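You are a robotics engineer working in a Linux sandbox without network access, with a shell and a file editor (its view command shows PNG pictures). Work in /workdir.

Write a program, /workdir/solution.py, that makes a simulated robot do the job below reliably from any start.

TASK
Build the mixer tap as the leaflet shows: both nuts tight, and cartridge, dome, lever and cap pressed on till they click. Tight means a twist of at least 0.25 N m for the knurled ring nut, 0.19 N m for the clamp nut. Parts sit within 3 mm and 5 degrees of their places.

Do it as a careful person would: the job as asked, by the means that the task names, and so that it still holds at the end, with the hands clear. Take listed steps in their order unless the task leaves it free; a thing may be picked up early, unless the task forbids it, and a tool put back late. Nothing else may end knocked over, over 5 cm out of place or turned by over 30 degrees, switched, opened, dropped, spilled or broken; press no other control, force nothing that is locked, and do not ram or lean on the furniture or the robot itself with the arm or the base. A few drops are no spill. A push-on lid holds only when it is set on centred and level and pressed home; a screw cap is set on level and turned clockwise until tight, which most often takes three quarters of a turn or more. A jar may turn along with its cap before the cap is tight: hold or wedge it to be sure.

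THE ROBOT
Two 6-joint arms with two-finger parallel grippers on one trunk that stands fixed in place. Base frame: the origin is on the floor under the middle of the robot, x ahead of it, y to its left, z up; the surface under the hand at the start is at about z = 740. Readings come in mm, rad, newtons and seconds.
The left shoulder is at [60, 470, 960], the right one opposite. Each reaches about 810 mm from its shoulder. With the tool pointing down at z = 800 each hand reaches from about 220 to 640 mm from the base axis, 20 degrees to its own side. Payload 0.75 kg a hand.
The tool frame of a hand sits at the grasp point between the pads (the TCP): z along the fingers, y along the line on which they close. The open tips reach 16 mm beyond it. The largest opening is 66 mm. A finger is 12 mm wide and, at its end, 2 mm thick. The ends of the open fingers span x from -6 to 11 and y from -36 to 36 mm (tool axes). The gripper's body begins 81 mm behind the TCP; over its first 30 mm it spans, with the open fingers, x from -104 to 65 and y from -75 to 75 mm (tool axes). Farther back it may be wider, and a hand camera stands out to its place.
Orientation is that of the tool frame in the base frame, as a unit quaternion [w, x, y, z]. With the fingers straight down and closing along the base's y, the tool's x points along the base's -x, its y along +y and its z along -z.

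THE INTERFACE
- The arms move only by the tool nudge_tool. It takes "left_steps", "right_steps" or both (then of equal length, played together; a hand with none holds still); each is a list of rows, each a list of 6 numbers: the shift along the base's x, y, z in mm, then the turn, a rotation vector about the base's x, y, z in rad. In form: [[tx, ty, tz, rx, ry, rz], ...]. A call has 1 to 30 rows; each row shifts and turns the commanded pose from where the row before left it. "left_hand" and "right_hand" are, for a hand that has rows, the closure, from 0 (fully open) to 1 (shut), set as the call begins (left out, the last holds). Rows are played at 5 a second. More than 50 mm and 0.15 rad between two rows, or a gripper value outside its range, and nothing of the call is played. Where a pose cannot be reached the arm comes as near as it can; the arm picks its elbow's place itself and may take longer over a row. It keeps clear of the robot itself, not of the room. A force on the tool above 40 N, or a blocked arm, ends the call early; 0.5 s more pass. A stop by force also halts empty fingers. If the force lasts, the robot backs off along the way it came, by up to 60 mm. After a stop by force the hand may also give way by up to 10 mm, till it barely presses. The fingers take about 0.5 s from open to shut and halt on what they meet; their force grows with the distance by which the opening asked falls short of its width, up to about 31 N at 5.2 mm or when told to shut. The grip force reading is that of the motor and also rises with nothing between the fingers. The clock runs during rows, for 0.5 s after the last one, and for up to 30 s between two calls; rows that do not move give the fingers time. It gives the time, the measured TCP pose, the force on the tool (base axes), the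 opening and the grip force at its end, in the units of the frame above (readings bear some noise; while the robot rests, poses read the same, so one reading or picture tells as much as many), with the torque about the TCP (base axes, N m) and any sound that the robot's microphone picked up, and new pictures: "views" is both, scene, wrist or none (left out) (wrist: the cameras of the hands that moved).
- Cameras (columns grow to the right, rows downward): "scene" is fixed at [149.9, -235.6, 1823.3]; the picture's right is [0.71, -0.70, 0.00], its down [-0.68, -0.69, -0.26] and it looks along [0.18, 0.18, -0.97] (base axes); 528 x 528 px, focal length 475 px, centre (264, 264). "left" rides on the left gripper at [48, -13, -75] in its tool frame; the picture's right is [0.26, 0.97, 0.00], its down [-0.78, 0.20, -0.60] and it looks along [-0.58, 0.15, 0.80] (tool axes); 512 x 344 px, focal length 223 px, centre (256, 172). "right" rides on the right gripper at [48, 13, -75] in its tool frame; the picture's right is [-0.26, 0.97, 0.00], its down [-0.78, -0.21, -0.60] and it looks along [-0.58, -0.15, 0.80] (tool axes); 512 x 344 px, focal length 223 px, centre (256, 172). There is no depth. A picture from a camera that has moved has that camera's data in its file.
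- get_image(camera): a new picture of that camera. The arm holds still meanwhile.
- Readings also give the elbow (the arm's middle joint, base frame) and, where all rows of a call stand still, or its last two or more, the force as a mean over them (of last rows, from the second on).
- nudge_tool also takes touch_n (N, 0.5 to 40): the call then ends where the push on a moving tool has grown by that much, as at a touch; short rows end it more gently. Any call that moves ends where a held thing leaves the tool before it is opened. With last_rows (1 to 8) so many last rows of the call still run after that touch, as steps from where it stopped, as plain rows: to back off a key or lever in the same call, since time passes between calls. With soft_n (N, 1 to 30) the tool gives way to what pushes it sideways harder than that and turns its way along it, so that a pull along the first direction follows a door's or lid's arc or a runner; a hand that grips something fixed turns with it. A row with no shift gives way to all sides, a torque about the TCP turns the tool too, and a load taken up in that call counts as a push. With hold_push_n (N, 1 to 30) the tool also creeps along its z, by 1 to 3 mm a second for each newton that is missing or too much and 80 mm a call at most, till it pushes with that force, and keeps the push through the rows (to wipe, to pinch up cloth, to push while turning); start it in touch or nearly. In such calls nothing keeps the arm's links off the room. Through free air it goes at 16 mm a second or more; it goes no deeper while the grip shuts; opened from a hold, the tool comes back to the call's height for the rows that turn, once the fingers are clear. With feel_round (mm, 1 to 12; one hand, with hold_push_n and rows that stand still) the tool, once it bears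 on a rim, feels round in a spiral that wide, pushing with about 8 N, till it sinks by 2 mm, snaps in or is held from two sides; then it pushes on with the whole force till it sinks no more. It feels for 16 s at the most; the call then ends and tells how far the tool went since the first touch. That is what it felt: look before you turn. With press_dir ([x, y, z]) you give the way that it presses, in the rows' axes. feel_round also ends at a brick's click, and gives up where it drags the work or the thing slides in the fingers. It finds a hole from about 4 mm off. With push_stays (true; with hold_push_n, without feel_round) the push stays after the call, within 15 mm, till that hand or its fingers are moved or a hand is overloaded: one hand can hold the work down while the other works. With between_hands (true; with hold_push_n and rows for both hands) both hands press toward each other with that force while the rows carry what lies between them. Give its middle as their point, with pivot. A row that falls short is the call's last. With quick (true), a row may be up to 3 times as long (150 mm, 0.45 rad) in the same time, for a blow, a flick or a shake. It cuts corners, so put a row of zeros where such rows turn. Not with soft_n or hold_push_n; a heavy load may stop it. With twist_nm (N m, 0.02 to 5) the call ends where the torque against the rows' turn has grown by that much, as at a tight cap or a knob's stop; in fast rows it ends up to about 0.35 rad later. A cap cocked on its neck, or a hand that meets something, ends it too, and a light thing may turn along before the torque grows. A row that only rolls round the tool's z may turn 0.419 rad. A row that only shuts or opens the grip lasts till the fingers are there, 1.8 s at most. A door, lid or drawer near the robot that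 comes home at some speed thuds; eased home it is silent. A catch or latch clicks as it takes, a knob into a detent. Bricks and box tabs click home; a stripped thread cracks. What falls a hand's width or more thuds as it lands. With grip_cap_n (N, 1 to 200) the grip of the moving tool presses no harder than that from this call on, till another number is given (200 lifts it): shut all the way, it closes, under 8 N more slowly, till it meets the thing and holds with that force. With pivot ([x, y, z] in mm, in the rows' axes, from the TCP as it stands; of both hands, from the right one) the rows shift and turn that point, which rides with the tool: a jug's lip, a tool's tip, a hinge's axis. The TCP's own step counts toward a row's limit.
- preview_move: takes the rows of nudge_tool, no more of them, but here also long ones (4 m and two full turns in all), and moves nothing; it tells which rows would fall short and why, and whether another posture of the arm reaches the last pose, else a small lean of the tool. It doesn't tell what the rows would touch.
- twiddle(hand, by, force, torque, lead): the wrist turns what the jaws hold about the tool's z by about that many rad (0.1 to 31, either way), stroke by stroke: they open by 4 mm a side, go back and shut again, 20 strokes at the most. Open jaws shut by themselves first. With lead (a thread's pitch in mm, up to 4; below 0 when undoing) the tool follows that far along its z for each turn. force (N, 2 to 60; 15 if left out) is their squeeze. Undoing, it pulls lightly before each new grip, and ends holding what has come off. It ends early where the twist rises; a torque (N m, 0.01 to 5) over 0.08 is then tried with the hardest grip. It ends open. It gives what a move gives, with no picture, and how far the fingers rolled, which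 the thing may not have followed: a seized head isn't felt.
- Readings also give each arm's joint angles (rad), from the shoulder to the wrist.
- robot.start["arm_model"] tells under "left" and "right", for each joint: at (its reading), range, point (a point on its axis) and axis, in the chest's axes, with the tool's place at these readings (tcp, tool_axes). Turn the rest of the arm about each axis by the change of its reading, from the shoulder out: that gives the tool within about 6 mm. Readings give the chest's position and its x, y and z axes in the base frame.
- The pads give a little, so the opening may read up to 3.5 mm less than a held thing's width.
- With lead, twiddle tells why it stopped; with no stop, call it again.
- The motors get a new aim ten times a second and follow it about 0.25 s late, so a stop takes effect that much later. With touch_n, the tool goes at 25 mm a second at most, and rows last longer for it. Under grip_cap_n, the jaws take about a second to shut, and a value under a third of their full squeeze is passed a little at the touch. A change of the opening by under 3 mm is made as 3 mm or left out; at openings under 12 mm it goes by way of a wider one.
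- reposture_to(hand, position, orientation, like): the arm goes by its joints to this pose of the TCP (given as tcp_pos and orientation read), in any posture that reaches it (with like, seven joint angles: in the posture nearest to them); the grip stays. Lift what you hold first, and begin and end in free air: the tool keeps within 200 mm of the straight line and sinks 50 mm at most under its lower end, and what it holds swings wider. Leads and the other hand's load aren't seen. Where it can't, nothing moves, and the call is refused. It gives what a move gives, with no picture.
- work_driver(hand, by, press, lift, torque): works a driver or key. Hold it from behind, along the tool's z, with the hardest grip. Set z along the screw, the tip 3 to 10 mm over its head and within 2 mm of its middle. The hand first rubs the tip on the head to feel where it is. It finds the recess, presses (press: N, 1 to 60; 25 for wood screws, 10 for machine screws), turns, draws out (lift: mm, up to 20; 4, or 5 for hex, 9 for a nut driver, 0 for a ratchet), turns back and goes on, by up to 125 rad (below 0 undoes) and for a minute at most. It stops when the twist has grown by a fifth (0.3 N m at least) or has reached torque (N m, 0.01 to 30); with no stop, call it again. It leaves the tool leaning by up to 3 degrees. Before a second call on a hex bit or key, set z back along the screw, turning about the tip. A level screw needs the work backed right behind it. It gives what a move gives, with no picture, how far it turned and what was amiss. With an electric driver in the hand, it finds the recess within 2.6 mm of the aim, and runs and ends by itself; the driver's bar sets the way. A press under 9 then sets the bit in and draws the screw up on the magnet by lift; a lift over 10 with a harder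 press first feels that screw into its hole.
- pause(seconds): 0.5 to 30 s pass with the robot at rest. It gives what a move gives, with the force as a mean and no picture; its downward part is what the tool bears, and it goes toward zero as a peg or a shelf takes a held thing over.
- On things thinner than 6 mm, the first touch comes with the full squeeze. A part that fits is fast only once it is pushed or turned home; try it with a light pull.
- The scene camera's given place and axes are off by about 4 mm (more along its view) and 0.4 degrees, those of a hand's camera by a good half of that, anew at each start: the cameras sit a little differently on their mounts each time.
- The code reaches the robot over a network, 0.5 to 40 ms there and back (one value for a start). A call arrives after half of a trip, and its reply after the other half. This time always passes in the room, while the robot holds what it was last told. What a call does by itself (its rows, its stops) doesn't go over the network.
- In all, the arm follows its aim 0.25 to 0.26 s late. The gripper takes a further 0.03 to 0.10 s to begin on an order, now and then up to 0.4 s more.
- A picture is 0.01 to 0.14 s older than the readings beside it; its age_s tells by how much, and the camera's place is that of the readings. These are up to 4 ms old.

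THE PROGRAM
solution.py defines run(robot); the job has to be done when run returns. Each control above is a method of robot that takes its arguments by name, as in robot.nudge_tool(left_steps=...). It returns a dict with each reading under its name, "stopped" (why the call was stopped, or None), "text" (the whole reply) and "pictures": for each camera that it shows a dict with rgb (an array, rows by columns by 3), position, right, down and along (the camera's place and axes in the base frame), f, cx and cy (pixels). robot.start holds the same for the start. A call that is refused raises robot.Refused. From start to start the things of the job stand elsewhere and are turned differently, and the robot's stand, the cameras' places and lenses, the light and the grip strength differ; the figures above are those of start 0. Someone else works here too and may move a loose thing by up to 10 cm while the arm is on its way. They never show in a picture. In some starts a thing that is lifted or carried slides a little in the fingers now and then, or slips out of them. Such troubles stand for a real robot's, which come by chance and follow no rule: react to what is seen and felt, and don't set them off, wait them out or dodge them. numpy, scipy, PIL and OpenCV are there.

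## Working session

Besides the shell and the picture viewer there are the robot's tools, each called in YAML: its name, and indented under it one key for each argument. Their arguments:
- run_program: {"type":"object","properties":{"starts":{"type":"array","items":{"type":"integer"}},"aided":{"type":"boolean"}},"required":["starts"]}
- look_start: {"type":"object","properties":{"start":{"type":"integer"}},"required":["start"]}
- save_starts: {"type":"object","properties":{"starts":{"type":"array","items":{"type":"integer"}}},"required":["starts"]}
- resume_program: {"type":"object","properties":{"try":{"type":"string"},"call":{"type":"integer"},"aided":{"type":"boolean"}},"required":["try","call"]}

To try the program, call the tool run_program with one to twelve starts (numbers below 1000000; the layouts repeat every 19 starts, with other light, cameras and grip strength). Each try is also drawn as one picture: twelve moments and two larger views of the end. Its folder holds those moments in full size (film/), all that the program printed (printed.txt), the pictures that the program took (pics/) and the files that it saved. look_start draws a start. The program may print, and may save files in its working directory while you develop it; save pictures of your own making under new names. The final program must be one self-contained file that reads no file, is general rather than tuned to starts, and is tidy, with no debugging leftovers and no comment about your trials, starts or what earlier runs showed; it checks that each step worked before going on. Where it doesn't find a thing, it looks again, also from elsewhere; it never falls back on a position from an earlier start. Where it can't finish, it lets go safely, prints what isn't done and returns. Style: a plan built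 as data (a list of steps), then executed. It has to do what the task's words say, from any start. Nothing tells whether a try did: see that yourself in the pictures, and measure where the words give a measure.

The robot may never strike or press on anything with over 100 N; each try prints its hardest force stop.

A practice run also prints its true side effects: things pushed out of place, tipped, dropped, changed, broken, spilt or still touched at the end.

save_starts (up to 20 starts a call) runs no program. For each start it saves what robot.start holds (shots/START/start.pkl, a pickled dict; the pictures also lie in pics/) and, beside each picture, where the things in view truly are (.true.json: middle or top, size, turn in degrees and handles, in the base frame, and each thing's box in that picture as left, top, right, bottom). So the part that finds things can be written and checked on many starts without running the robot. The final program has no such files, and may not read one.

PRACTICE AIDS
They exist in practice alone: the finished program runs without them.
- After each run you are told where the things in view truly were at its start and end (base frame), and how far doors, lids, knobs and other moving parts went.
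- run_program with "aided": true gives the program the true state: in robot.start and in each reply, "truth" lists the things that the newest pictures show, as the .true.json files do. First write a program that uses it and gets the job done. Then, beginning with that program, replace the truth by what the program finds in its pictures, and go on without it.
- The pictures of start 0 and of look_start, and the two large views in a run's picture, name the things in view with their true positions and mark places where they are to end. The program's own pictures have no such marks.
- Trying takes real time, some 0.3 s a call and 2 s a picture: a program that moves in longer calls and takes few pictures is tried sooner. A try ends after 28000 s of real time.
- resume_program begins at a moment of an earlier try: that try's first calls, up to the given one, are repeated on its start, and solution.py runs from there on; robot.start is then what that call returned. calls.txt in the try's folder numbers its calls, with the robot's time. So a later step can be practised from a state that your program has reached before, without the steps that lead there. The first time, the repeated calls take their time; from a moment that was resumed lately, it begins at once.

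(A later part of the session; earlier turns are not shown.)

View /tmp/a.png

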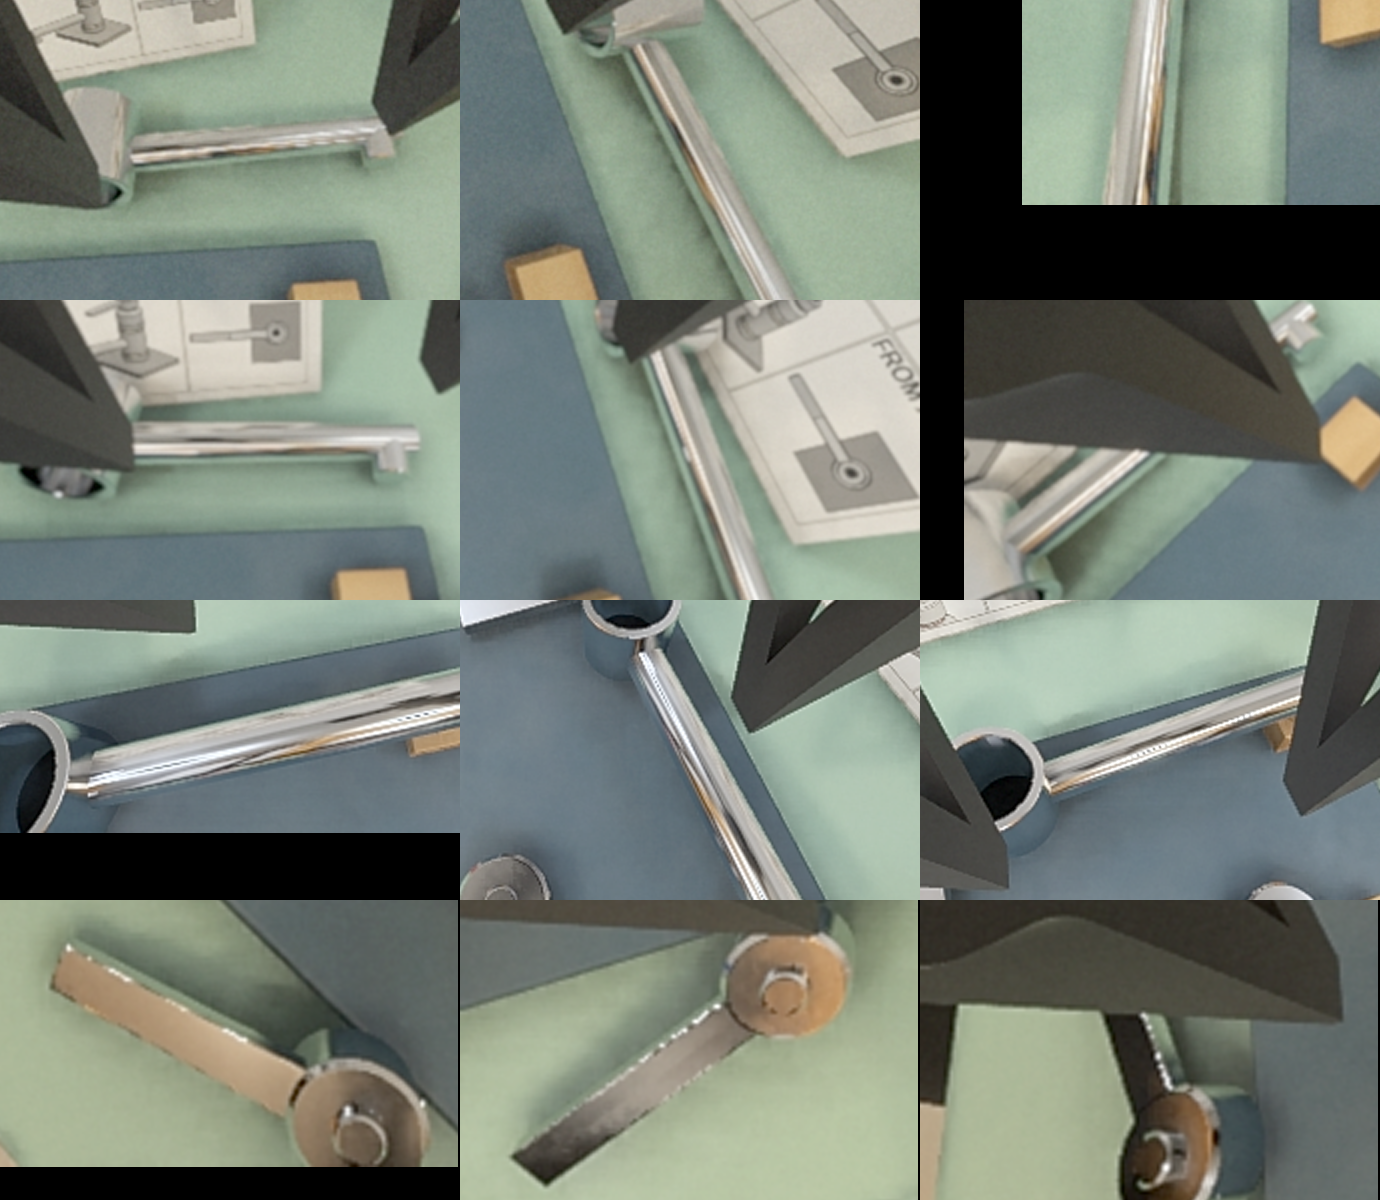

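```bash
cd /workdir; ls src dev; wc -l src/*.py dev/*.py; cat src/a_base.py src/b_shapes.py
```

```text
dev:
__pycache__
b0.py
ba.py
cal0.py
cal1.py
cal2.py
geo0.py
k0.py
k1.py
k2.py
k3.py
k4.py
k5.py
k6.py
k7.py
lib0.py
mont.py
plot.py
s0.py
s1.py
s2.py
src.py
tr.py
v0.py
x.py

src:
a_base.py
b_shapes.py
c_models.py
d_vision.py
e_kin.py
f_fit.py
g_arm.py
   93 src/a_base.py
  107 src/b_shapes.py
   49 src/c_models.py
  110 src/d_vision.py
   91 src/e_kin.py
   95 src/f_fit.py
  193 src/g_arm.py
   22 dev/b0.py
  123 dev/ba.py
   55 dev/cal0.py
   71 dev/cal1.py
   51 dev/cal2.py
   37 dev/geo0.py
   20 dev/k0.py
   16 dev/k1.py
   13 dev/k2.py
   20 dev/k3.py
   32 dev/k4.py
   26 dev/k5.py
   22 dev/k6.py
   15 dev/k7.py
   65 dev/lib0.py
   15 dev/mont.py
   11 dev/plot.py
   33 dev/s0.py
   14 dev/s1.py
    9 dev/s2.py
    4 dev/src.py
   20 dev/tr.py
   60 dev/v0.py
  168 dev/x.py
 1660 total
import itertools
import math
from dataclasses import dataclass

import cv2
import numpy as np
from scipy.spatial.transform import Rotation

X, Y, Z = np.eye(3)
DOWN = np.diag([-1.0, 1.0, -1.0])   # fingers straight down, closing along the base's y
HANDS = ("left", "right")


class Trouble(Exception):
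    """A step did not work out."""


# ---------------------------------------------------------------- geometry

def turn(vector):
    return cv2.Rodrigues(np.asarray(vector, float))[0]


def turn_of(matrix):
    return Rotation.from_matrix(matrix).as_rotvec()


def about(axis, degrees):
    return turn(unit(axis) * math.radians(degrees))


def unit(v):
    v = np.asarray(v, float)
    return v / (np.linalg.norm(v, axis=-1, keepdims=True) + 1e-12)


def norm(v):
    return np.linalg.norm(v, axis=-1)


def angle(a, b):
    return math.degrees(math.acos(np.clip(unit(a) @ unit(b), -1, 1)))


def bearing(v):
    return math.degrees(math.atan2(v[1], v[0]))


def wrap(degrees):
    return (degrees + 180) % 360 - 180


def swing(a, b):
    """The least rotation that takes direction a to direction b."""
    axis = np.cross(a, b)
    if norm(axis) < 1e-9:
        axis = np.cross(a, X if abs(unit(a)[0]) < 0.9 else Y)
    return about(axis, angle(a, b))


class Pose:
    """A place p (mm) and axes R; poses compose with @, and calling one maps points."""

    def __init__(self, p=(0, 0, 0), R=np.eye(3)):
        self.p, self.R = np.array(p, float), np.array(R, float)

    def __call__(self, points):
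        return np.asarray(points, float) @ self.R.T + self.p

    def __matmul__(self, other):
        return Pose(self(other.p), self.R @ other.R)

    @property
    def inv(self):
        return Pose(-self.p @ self.R, self.R.T)

    @property
    def z(self):
        return self.R[:, 2]

    def shifted(self, shift):
        return Pose(self.p + shift, self.R)

    def turned(self, rotation, pivot=None):
        pivot = self.p if pivot is None else np.asarray(pivot, float)
        return Pose(rotation @ (self.p - pivot) + pivot, rotation @ self.R)

    def toward(self, other, share):
        return Pose(self.p + (other.p - self.p) * share, turn(turn_of(other.R @ self.R.T) * share) @ self.R)

    def gap(self, other):
        """Distance (mm) and angle (degrees) to another pose."""
        return norm(other.p - self.p), math.degrees(norm(turn_of(other.R @ self.R.T)))


# ---------------------------------------------------------------- shapes

# How a surface differs in colour from what lies beside it; ANY takes an edge of either sense.
BRIGHT = unit([1, 1, 1])
DARK = -BRIGHT
RED = unit([1, -0.6, -0.4])
BRASS = unit([0.7, 0.15, -0.85])
BLUE = unit([-0.7, -0.15, 0.85])
WOOD = unit([1, 0.3, -0.4])
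ANY = np.zeros(3)
IN, OUT, TOP, FOOT = -1, 1, 1, -1
SKYLINE, CREASE, FLANK = 0, 1, 2


def wire(centres, tangents, side, face, radius, tint, kind, step):
    """Samples of a rounded edge between two faces with the normals `side` and `face`."""
    rows = np.zeros((len(centres), 18))
    for k, part in enumerate((centres, tangents, side, face, tint)):
        rows[:, 3 * k:3 * k + 3] = part
    rows[:, 15:] = radius, kind, step
    return rows


def rim(r, z, side, face, tint, kind=SKYLINE, radius=0.0):
    """A circular edge about the z axis. A SKYLINE shows only as an outline, a CREASE always."""
    t = np.linspace(0, 2 * np.pi, int(max(r * 2.2, 20)), endpoint=False)
    out = np.c_[np.cos(t), np.sin(t), 0 * t]
    centres = out * (r - side * radius) + Z * (z - face * radius)
    return [wire(centres, np.cross(Z, out), side * out, face * Z, radius, tint, kind, r * t[1])]


def line(a, b, side, face, tint, kind=SKYLINE, radius=0.0, step=3.0):
    a, b = np.array(a, float), np.array(b, float)
    count = max(2, round(norm(b - a) / step))
    centres = a + np.outer((np.arange(count) + 0.5) / count, b - a)
    if kind != FLANK:
        centres -= radius * (side + face)
    return [wire(centres, unit(b - a), side, face, radius, tint, kind, norm(b - a) / count)]


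def flanks(a, b, r, tint):
    """The two straight outlines of a cylinder."""
    return line(a, b, 0 * X, 0 * X, tint, FLANK, r) + line(b, a, 0 * X, 0 * X, tint, FLANK, r)


def frame(low, high, tint, radius=0.0, step=3.0, top=SKYLINE, foot=True):
    """The level edges of a block."""
    wires = []
    for along, across in ((0, 1), (1, 0)):
        for side, edge in ((-1, low), (1, high)):
            for face, z, kind in [(TOP, high[2], top)] + foot * [(FOOT, low[2], SKYLINE)]:
                a, b = np.array([0, 0, z], float), np.array([0, 0, z], float)
                a[across] = b[across] = edge[across]
                a[along], b[along] = low[along] + 1.5, high[along] - 1.5
                wires += line(a, b, side * np.eye(3)[across], face * Z, tint, kind, radius, step)
    return wires


class Shape:
    """The edges by which a thing is known, and the solids that it is made of.

    tubes are (inner radius, outer radius, foot, top) about the z axis, blocks (low, high corner).
    """

    def __init__(self, wires, tubes=(), blocks=()):
        self.wires = np.concatenate(wires)
        self.wire_of = np.concatenate([np.full(len(w), k) for k, w in enumerate(wires)])
        self.tubes, self.blocks = tubes, [np.array(b, float) for b in blocks]

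    def hides(self, points, eye):
        """Which points (in this shape's frame) lie behind it, as seen from the eye."""
        ray = unit(eye - points) + 1e-9
        reach = norm(eye - points)
        hidden = np.zeros(len(points), bool)
        for inner, outer, foot, top in self.tubes:
            ends = (np.array([foot + 0.6, top - 0.6])[:, None] - points[:, 2]) / ray[:, 2]
            near, far = np.maximum(ends.min(0), 0.5), np.minimum(ends.max(0), reach)
            closest = -(points * ray)[:, :2].sum(1) / (ray[:, :2] ** 2).sum(1)
            r = [norm(points[:, :2] + ray[:, :2] * t[:, None]) for t in (near, far, np.clip(closest, near, far))]
            hidden |= (near < far) & (r[2] < outer - 0.6) & (np.maximum(r[0], r[1]) > inner + 0.6)
        for low, high in self.blocks:
            ends = (np.array([low + 0.9, high - 0.9])[:, None] - points) / ray
            hidden |= np.maximum(ends.min(0).max(1), 0.5) < np.minimum(ends.max(0).min(1), reach)
        return hidden


def outline(wires, eye):
    """Where the wires show from the eye (or from many eyes): points, outward ways, and which show."""
    centre, tangent, side, face = (wires[:, 3 * k:3 * k + 3] for k in range(4))
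    radius, kind = wires[:, 15:16], wires[:, 16]
    sight = eye[..., None, :] - centre
    out = unit(np.cross(tangent, sight))
    on_side, on_face = (sight * side).sum(-1) > 0, (sight * face).sum(-1) > 0
    skyline, crease = on_side != on_face, on_side & on_face & (kind == CREASE)
    way = np.where(crease[..., None], side, side + face)
    out = np.where((out * way).sum(-1, keepdims=True) < 0, -out, out)
    points = centre + radius * np.where(crease[..., None], 0.7 * (side + face), out)
    return points, out, skyline | crease | (kind == FLANK)


@dataclass(eq=False)
class Thing:
    name: str
    shape: Shape
    pose: Pose
```

```bash
cd /workdir; cat src/c_models.py src/d_vision.py src/f_fit.py
```

```text
# ---------------------------------------------------------------- the board and the tap's parts
# Each part's frame has its origin in the middle of its foot and z up, as it sits on the tap.

TABLE_Z, BOARD_Z = 740.0, 756.0
BOARD_HALF = np.array([105.0, 340.0])
RACKS = ((-50, 125), (-50, 210), (50, 210))
RAILS = [((x - 34, y + dy - 3.5, 0), (x + 34, y + dy + 3.5, 7)) for x, y in RACKS for dy in (-12, 12)]
RESTS = [((46, -325, 0), (78, -293, 21)), ((-81, -301, 0), (-55, -283, 14))]
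BOARD = Shape(frame((-105, -340, -16), (105, 340, 0), DARK, 2.5, 8)
              + sum((frame(*b, WOOD, 0.5) for b in RAILS + RESTS), []),
              blocks=RAILS + RESTS + [((-105, -340, -16), (105, 340, 0))])

SHAPES = {
    "body": Shape(frame((-60, -75, 0), (60, 75, 14), BRIGHT, 1.0, 5, CREASE, False)
                  + flanks((0, 0, 16), (0, 0, 100), 22, BRASS)
                  + rim(17.7, 127.6, IN, TOP, ANY, CREASE) + rim(20.2, 127.6, OUT, TOP, BRASS),
                  [(0, 22, 14, 112), (17.7, 20.2, 112, 128)], [((-60, -75, 0), (60, 75, 14))]),
    "base seal": Shape(rim(28, 5, OUT, TOP, DARK, radius=0.8) + rim(28, 0, OUT, FOOT, DARK, radius=0.8)
                       + rim(23, 5, IN, TOP, DARK, radius=1.2) + rim(23, 0, IN, FOOT, DARK, radius=1.2), [(23, 28, 0, 5)]),
    "base ring": Shape(rim(22.7, 12, IN, TOP, BRIGHT, CREASE) + rim(29.5, 10, OUT, TOP, BRIGHT, CREASE),
                       [(22.7, 29.5, 0, 10), (22.7, 27, 10, 12)]),
    "slide ring": Shape(rim(27.5, 7, OUT, TOP, BRIGHT) + rim(27.4, 0.2, OUT, FOOT, BRIGHT)
                        + rim(23, 6.7, IN, TOP, BRIGHT) + rim(23.1, 0.8, IN, FOOT, BRIGHT), [(23, 27.5, 0, 7)]),
    "spout": Shape(rim(22.6, 55.5, IN, TOP, BRIGHT, CREASE) + rim(28, 55.7, OUT, TOP, BRIGHT, CREASE)
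                   + flanks((-35, 0, 31), (-90, 0, 38), 10, ANY) + flanks((-90, 0, 38), (-140, 0, 44), 10, ANY) + flanks((-140, 0, 44), (-195, 0, 51), 10, ANY),
                   [(22.6, 28, 0, 56)], [((-200, -9, 40), (-115, 9, 56)), ((-115, -9, 27), (-28, 9, 44))]),
    "ring nut": Shape(rim(23, 11.7, IN, TOP, BRIGHT, CREASE) + rim(27.9, 11.7, OUT, TOP, BRIGHT, CREASE),
                      [(23, 27.9, 0, 12)]),
    "cartridge": Shape(flanks((0, 0, 2), (0, 0, 36), 17.5, BLUE) + rim(17.5, 0.5, OUT, FOOT, BLUE, radius=1)
                       + rim(17.5, 36.8, OUT, TOP, BLUE, radius=1) + rim(12, 49.7, OUT, TOP, BRIGHT, radius=1)
                       + flanks((0, 0, 40), (0, 0, 49), 12, BRIGHT)
                       + flanks((0, 0, 53), (0, 0, 67), 4.4, BRASS) + rim(4.4, 68.5, OUT, TOP, BRASS),
                       [(0, 17.5, 0, 38), (0, 12, 38, 50.5), (0, 4.4, 50.5, 69)]),
    "clamp nut": Shape(rim(24.7, 20.3, OUT, TOP, BRASS, CREASE, 1) + rim(12.3, 21, IN, TOP, BRASS, CREASE),
                       [(21, 24.5, 0, 18), (12.3, 24.5, 18, 21)]),
    "limiter ring": Shape(rim(16, 8, OUT, TOP, RED) + rim(15.7, 0, OUT, FOOT, RED)
                          + rim(12.3, 8, IN, TOP, RED) + rim(12.7, 0.6, IN, FOOT, RED), [(12.4, 16, 0, 8)]),
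    "dome": Shape(rim(16.4, 32, IN, TOP, BRIGHT, CREASE) + rim(28, 24.8, OUT, TOP, BRIGHT, CREASE),
                  [(25, 28, 0, 25), (16.4, 23, 25, 28), (16.4, 20, 28, 32)]),
    "lever": Shape(rim(21.9, 19.5, OUT, TOP, BRIGHT, CREASE) + rim(7.8, 25.7, OUT, TOP, ANY, CREASE)
                   + line((-25, 9, 19.6), (-108, 9, 19.6), Y, Z, BRIGHT, CREASE)
                   + line((-25, -9, 19.6), (-108, -9, 19.6), -Y, Z, BRIGHT, CREASE)
                   + line((-110, -8, 19.6), (-110, 8, 19.6), -X, Z, BRIGHT, CREASE),
                   [(0, 22, 0, 20), (0, 7.8, 20, 27)], [((-110, -9, 14), (-20, 9, 20))]),
    "cap": Shape(rim(12.1, 10.2, OUT, TOP, ANY, radius=1) + rim(12, 0, OUT, FOOT, ANY)
                 + flanks((0, 0, 1), (0, 0, 9), 12, ANY), [(0, 12, 0, 10.5)]),
}


# ---------------------------------------------------------------- pictures and edges

# One finger in the tool frame, y counted outward from its pad: the blade and the bulge behind it.
FINGER_HULLS = [
    np.array([(x, y, z) for x, z, deep in ((5, 17, 3), (-6, 17, 3), (-28, -53, 27), (12, -29, 27)) for y in (0, deep)], float),
    np.array([(x, y, z) for x, z in ((12, -29), (20, -35), (23, -44), (23, -60), (10, -70), (-28, -53), (-28, -74))
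              for y in (0, 27)], float)]


@dataclass
class Edges:
    """Points of a model, and the edges in a picture that they were matched with."""
    points: np.ndarray
    normals: np.ndarray
    targets: np.ndarray
    weights: np.ndarray
    strengths: np.ndarray
    rows: np.ndarray
    sought: float       # the weight of all points that should have shown


class Picture:
    def __init__(self, data):
        self.rgb = data["rgb"]
        self.image = cv2.GaussianBlur(self.rgb.astype(np.float32), (0, 0), 0.7)
        self.f, self.centre = data["f"], np.array([data["cx"], data["cy"]]) - 0.5
        axes = Rotation.from_matrix(np.c_[data["right"], data["down"], data["along"]]).as_matrix()
        self.camera = self.given = Pose(data["position"], axes)
        self.free = np.ones(self.rgb.shape[:2], np.uint8)

    def mask_fingers(self, tool, opening):
        self.free[:] = 1
        for side, hull in itertools.product((1, -1), FINGER_HULLS):
            corners = self.project(tool((hull + Y * opening / 2) * [1, side, 1]))
            cv2.fillConvexPoly(self.free, cv2.convexHull(corners.astype(np.int32)), 0)
        self.free = cv2.erode(self.free, np.ones((7, 7), np.uint8))

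    def project(self, points):
        d = (points - self.camera.p) @ self.camera.R
        return np.clip(self.centre + self.f * d[..., :2] / np.maximum(d[..., 2:], 1e-3), -3000, 3000)

    def sample(self, pixels, image=None):
        """The image's values at any array of pixel places."""
        image = self.image if image is None else image
        flat = pixels.reshape(-1, 2).astype(np.float32)
        padded = np.zeros((len(flat) // 512 + 1, 512, 2), np.float32)
        padded.reshape(-1, 2)[:len(flat)] = flat
        values = cv2.remap(image, padded, None, cv2.INTER_LINEAR, borderMode=cv2.BORDER_CONSTANT)
        return values.reshape(-1, *image.shape[2:])[:len(flat)].reshape(pixels.shape[:-1] + image.shape[2:])

    def shows(self, pixels):
        inside = np.all((pixels > 3) & (pixels < np.array(self.free.shape[::-1]) - 4), axis=-1)
        return inside & (self.sample(pixels, self.free) > 0)

    def slopes(self, blur):
        """How each colour's logarithm changes per pixel, to the right and downward."""
        image = cv2.GaussianBlur(np.log(self.image + 12), (0, 0), blur)
        return [cv2.Sobel(image, cv2.CV_32F, *way, scale=1 / 8) * self.free[..., None] for way in ((1, 0), (0, 1))]

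    def rise(self, slopes, pixels, normals, tints):
        """How steeply the picture takes on the tints, going inward across an outline."""
        slope = -sum(self.sample(pixels, slopes[k]) * normals[..., k:k + 1] for k in (0, 1))
        return np.where(norm(tints) > 0, (slope * tints).sum(-1), norm(slope))

    def expect(self, thing, others=()):
        """The visible pieces of a thing's outline: points, pixels, ways out and along, weights, rows of its wires."""
        wires, eye = thing.shape.wires, thing.pose.inv(self.camera.p)
        points, out, shown = outline(wires, eye)
        rows = np.flatnonzero(shown & self.shows(self.project(thing.pose(points))))
        rows = rows[~thing.shape.hides(points[rows] + out[rows] * 0.5, eye)]
        points, out = thing.pose(points), out @ thing.pose.R.T
        for other in others:
            if other is not thing and len(rows):
                back = other.pose.inv
                rows = rows[~other.shape.hides(back(points[rows] + out[rows]), back(self.camera.p))]
        points, out, wires = points[rows], out[rows], wires[rows]
        pixels = self.project(points)
        along = self.project(points + wires[:, 3:6] @ thing.pose.R.T * 0.1) - pixels
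        weights = np.minimum(norm(along) * 10 * wires[:, 17] / 5, 1)
        along = unit(along)
        normals = along[:, ::-1] * [1, -1]
        normals *= np.sign(((self.project(points + out * 0.1) - pixels) * normals).sum(1, keepdims=True))
        return points, pixels, normals, along, weights, rows

    def match(self, thing, span, others=()):
        """Seeks, within span pixels across each visible piece of a thing's outline, the best edge."""
        points, pixels, normals, along, weights, rows = self.expect(thing, others)
        steps, wires = np.arange(-span - 1, span + 1.1, 0.5), thing.shape.wires[rows]
        grid = pixels[:, None] + normals[:, None] * steps[:, None]
        profile = sum(self.sample(grid + along[:, None] * k) for k in (-1.5, 0, 1.5)) / 3
        slope, steps, tint = profile[:, :-2] - profile[:, 2:], steps[1:-1], wires[:, None, 12:15]
        rise = np.where(norm(tint) > 0, (slope * tint).sum(2), norm(slope))
        peak = (rise[:, 1:-1] >= rise[:, :-2]) & (rise[:, 1:-1] > rise[:, 2:])
        merit = rise[:, 1:-1] * peak * np.exp(-(steps[1:-1] / span) ** 2)
        best, each = merit.argmax(1) + 1, np.arange(len(rows))
        before, at, after = (rise[each, best + k] for k in (-1, 0, 1))
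        offset = steps[best] + np.clip(0.25 * (before - after) / np.minimum(before - 2 * at + after, -1e-6), -0.5, 0.5)
        targets = pixels + normals * offset[:, None]
        good = (merit[each, best - 1] > 0) & (at > 3.5) & self.shows(targets)
        trust = weights * at ** 2 / (at ** 2 + 36)
        return Edges(points[good], normals[good], targets[good], trust[good], at[good], rows[good], weights.sum())

    def misfit(self, points, edges, scale):
        """The edges' distances from the points (pixels), their robust weights, and the pixels per mm of shift."""
        miss = ((edges.targets - self.project(points)) * edges.normals).sum(1)
        d = (points - self.camera.p) @ self.camera.R
        pull = self.f / d[:, 2:] * np.c_[edges.normals, -(edges.normals * d[:, :2]).sum(1) / d[:, 2]]
        return miss, edges.weights * 0.3 / (scale ** 2 + miss ** 2), pull @ self.camera.R.T


# ---------------------------------------------------------------- fitting models to pictures

ON_A_SURFACE = (15, 15, 0.3, 0.2, 0.2, 15)      # how far a pose may be off: x, y, z in mm, turns about them in degrees


def stiffness(spread):
    return np.diag(1 / np.r_[spread[:3], np.radians(spread[3:])] ** 2)


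def nudged(pose, step):
    return Pose(pose.p + step[:3], turn(step[3:]) @ pose.R)


def offset(pose, origin):
    return np.r_[pose.p - origin.p, turn_of(pose.R @ origin.R.T)]


def agreement(picture, edges, within=0.9):
    """The weight of the matched edges that lie on the model's outline."""
    miss = picture.misfit(edges.points, edges, 1)[0]
    return (edges.weights * np.exp(-(miss / within) ** 4)).sum()


def fit(thing, pictures, spread, spans=(6, 4, 3, 2), others=(), guess=None):
    """Moves a thing onto its edges in the pictures. Returns the share of its outline that was found there."""
    guess = thing.pose if guess is None else guess
    prior = spread if np.ndim(spread) == 2 else stiffness(spread)
    for span in spans:
        matched, back = [(p, p.match(thing, span, others)) for p in pictures], thing.pose.inv
        local = [back(edges.points) for _, edges in matched]
        for _ in range(3):
            normal, push = prior.copy(), -prior @ offset(thing.pose, guess)
            for (picture, edges), points in zip(matched, local):
                edges.points = thing.pose(points)
                miss, weight, pull = picture.misfit(edges.points, edges, max(0.4, span * 0.2))
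                slopes = np.c_[pull, np.cross(edges.points - thing.pose.p, pull)]
                normal += slopes.T @ (slopes * weight[:, None])
                push += slopes.T @ (weight * miss)
            thing.pose = nudged(thing.pose, np.linalg.solve(normal, push))
    for (_, edges), points in zip(matched, local):
        edges.points = thing.pose(points)
    return sum(agreement(*m) for m in matched) / (sum(edges.sought for _, edges in matched) + 3)


def calibrate(calibration, pictures, fixed, loose, spans):
    """Adjusts a calibration, and the loose things with it, till the pictures' edges fit. Returns the share that does."""
    count, things = len(calibration.values), fixed + loose
    guesses, size = [thing.pose for thing in loose], len(calibration.values) + 6 * len(loose)
    slots = {thing: slice(count + 6 * k, count + 6 * k + 6) for k, thing in enumerate(loose)}
    for span in spans:
        matched = [(p, t, p.match(t, span, things)) for p in pictures for t in things]
        local = [thing.pose.inv(edges.points) for _, thing, edges in matched]
        for _ in range(3):
            normal, push = np.zeros((size, size)), np.zeros(size)
            normal[:count, :count] = np.diag(calibration.SPREAD ** -2.0)
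            push[:count] = -calibration.values / calibration.SPREAD ** 2
            for (thing, slot), guess in zip(slots.items(), guesses):
                normal[slot, slot] = stiffness(ON_A_SURFACE)
                push[slot] = -normal[slot, slot] @ offset(thing.pose, guess)
            for (picture, thing, edges), points in zip(matched, local):
                edges.points = thing.pose(points)
                miss, weight, pull = picture.misfit(edges.points, edges, max(0.4, span * 0.2))
                slopes = np.zeros((len(miss), size))
                slopes[:, :count] = calibration.slopes(picture, edges.points, pull)
                if thing in slots:
                    slopes[:, slots[thing]] = np.c_[pull, np.cross(edges.points - thing.pose.p, pull)]
                normal += slopes.T @ (slopes * weight[:, None])
                push += slopes.T @ (weight * miss)
            step = np.linalg.solve(normal, push)
            calibration.values = calibration.values + step[:count]
            for thing, slot in slots.items():
                thing.pose = nudged(thing.pose, step[slot])
            for picture in pictures:
                calibration.place(picture)
    return sum(agreement(p, edges) for p, _, edges in matched) / (sum(edges.sought for *_, edges in matched) + 3)


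def rough_calibration(calibration, pictures, things):
    """Tries the wrist's joint zeros on a grid, for the best fit of the things' outlines in blurred pictures."""
    steps = np.arange(-7.5, 7.6, 1.5)
    zeros = np.radians(list(itertools.product(steps, steps, steps[1:-1] * 1.3)))
    scores = -0.5 * ((zeros / calibration.SPREAD[3:6]) ** 2).sum(1) * 0.1
    for picture in pictures:
        axes, pivots, _ = calibration.linkage.chain(picture.angles)
        turns, slope = Rotation.from_rotvec(zeros @ axes[3:]).as_matrix(), picture.slopes(3.0)
        for thing in things:
            points, _, normals, _, weights, rows = picture.expect(thing)
            moved = np.einsum("nj,hjk->hnk", points - pivots[4], turns) + pivots[4]
            rise = picture.rise(slope, picture.project(moved), normals, thing.shape.wires[rows, 12:15])
            scores += (np.clip(rise * 25, 0, 1) * weights).sum(1)
    calibration.values[3:6] = zeros[scores.argmax()]
    for picture in pictures:
        calibration.place(picture)
```

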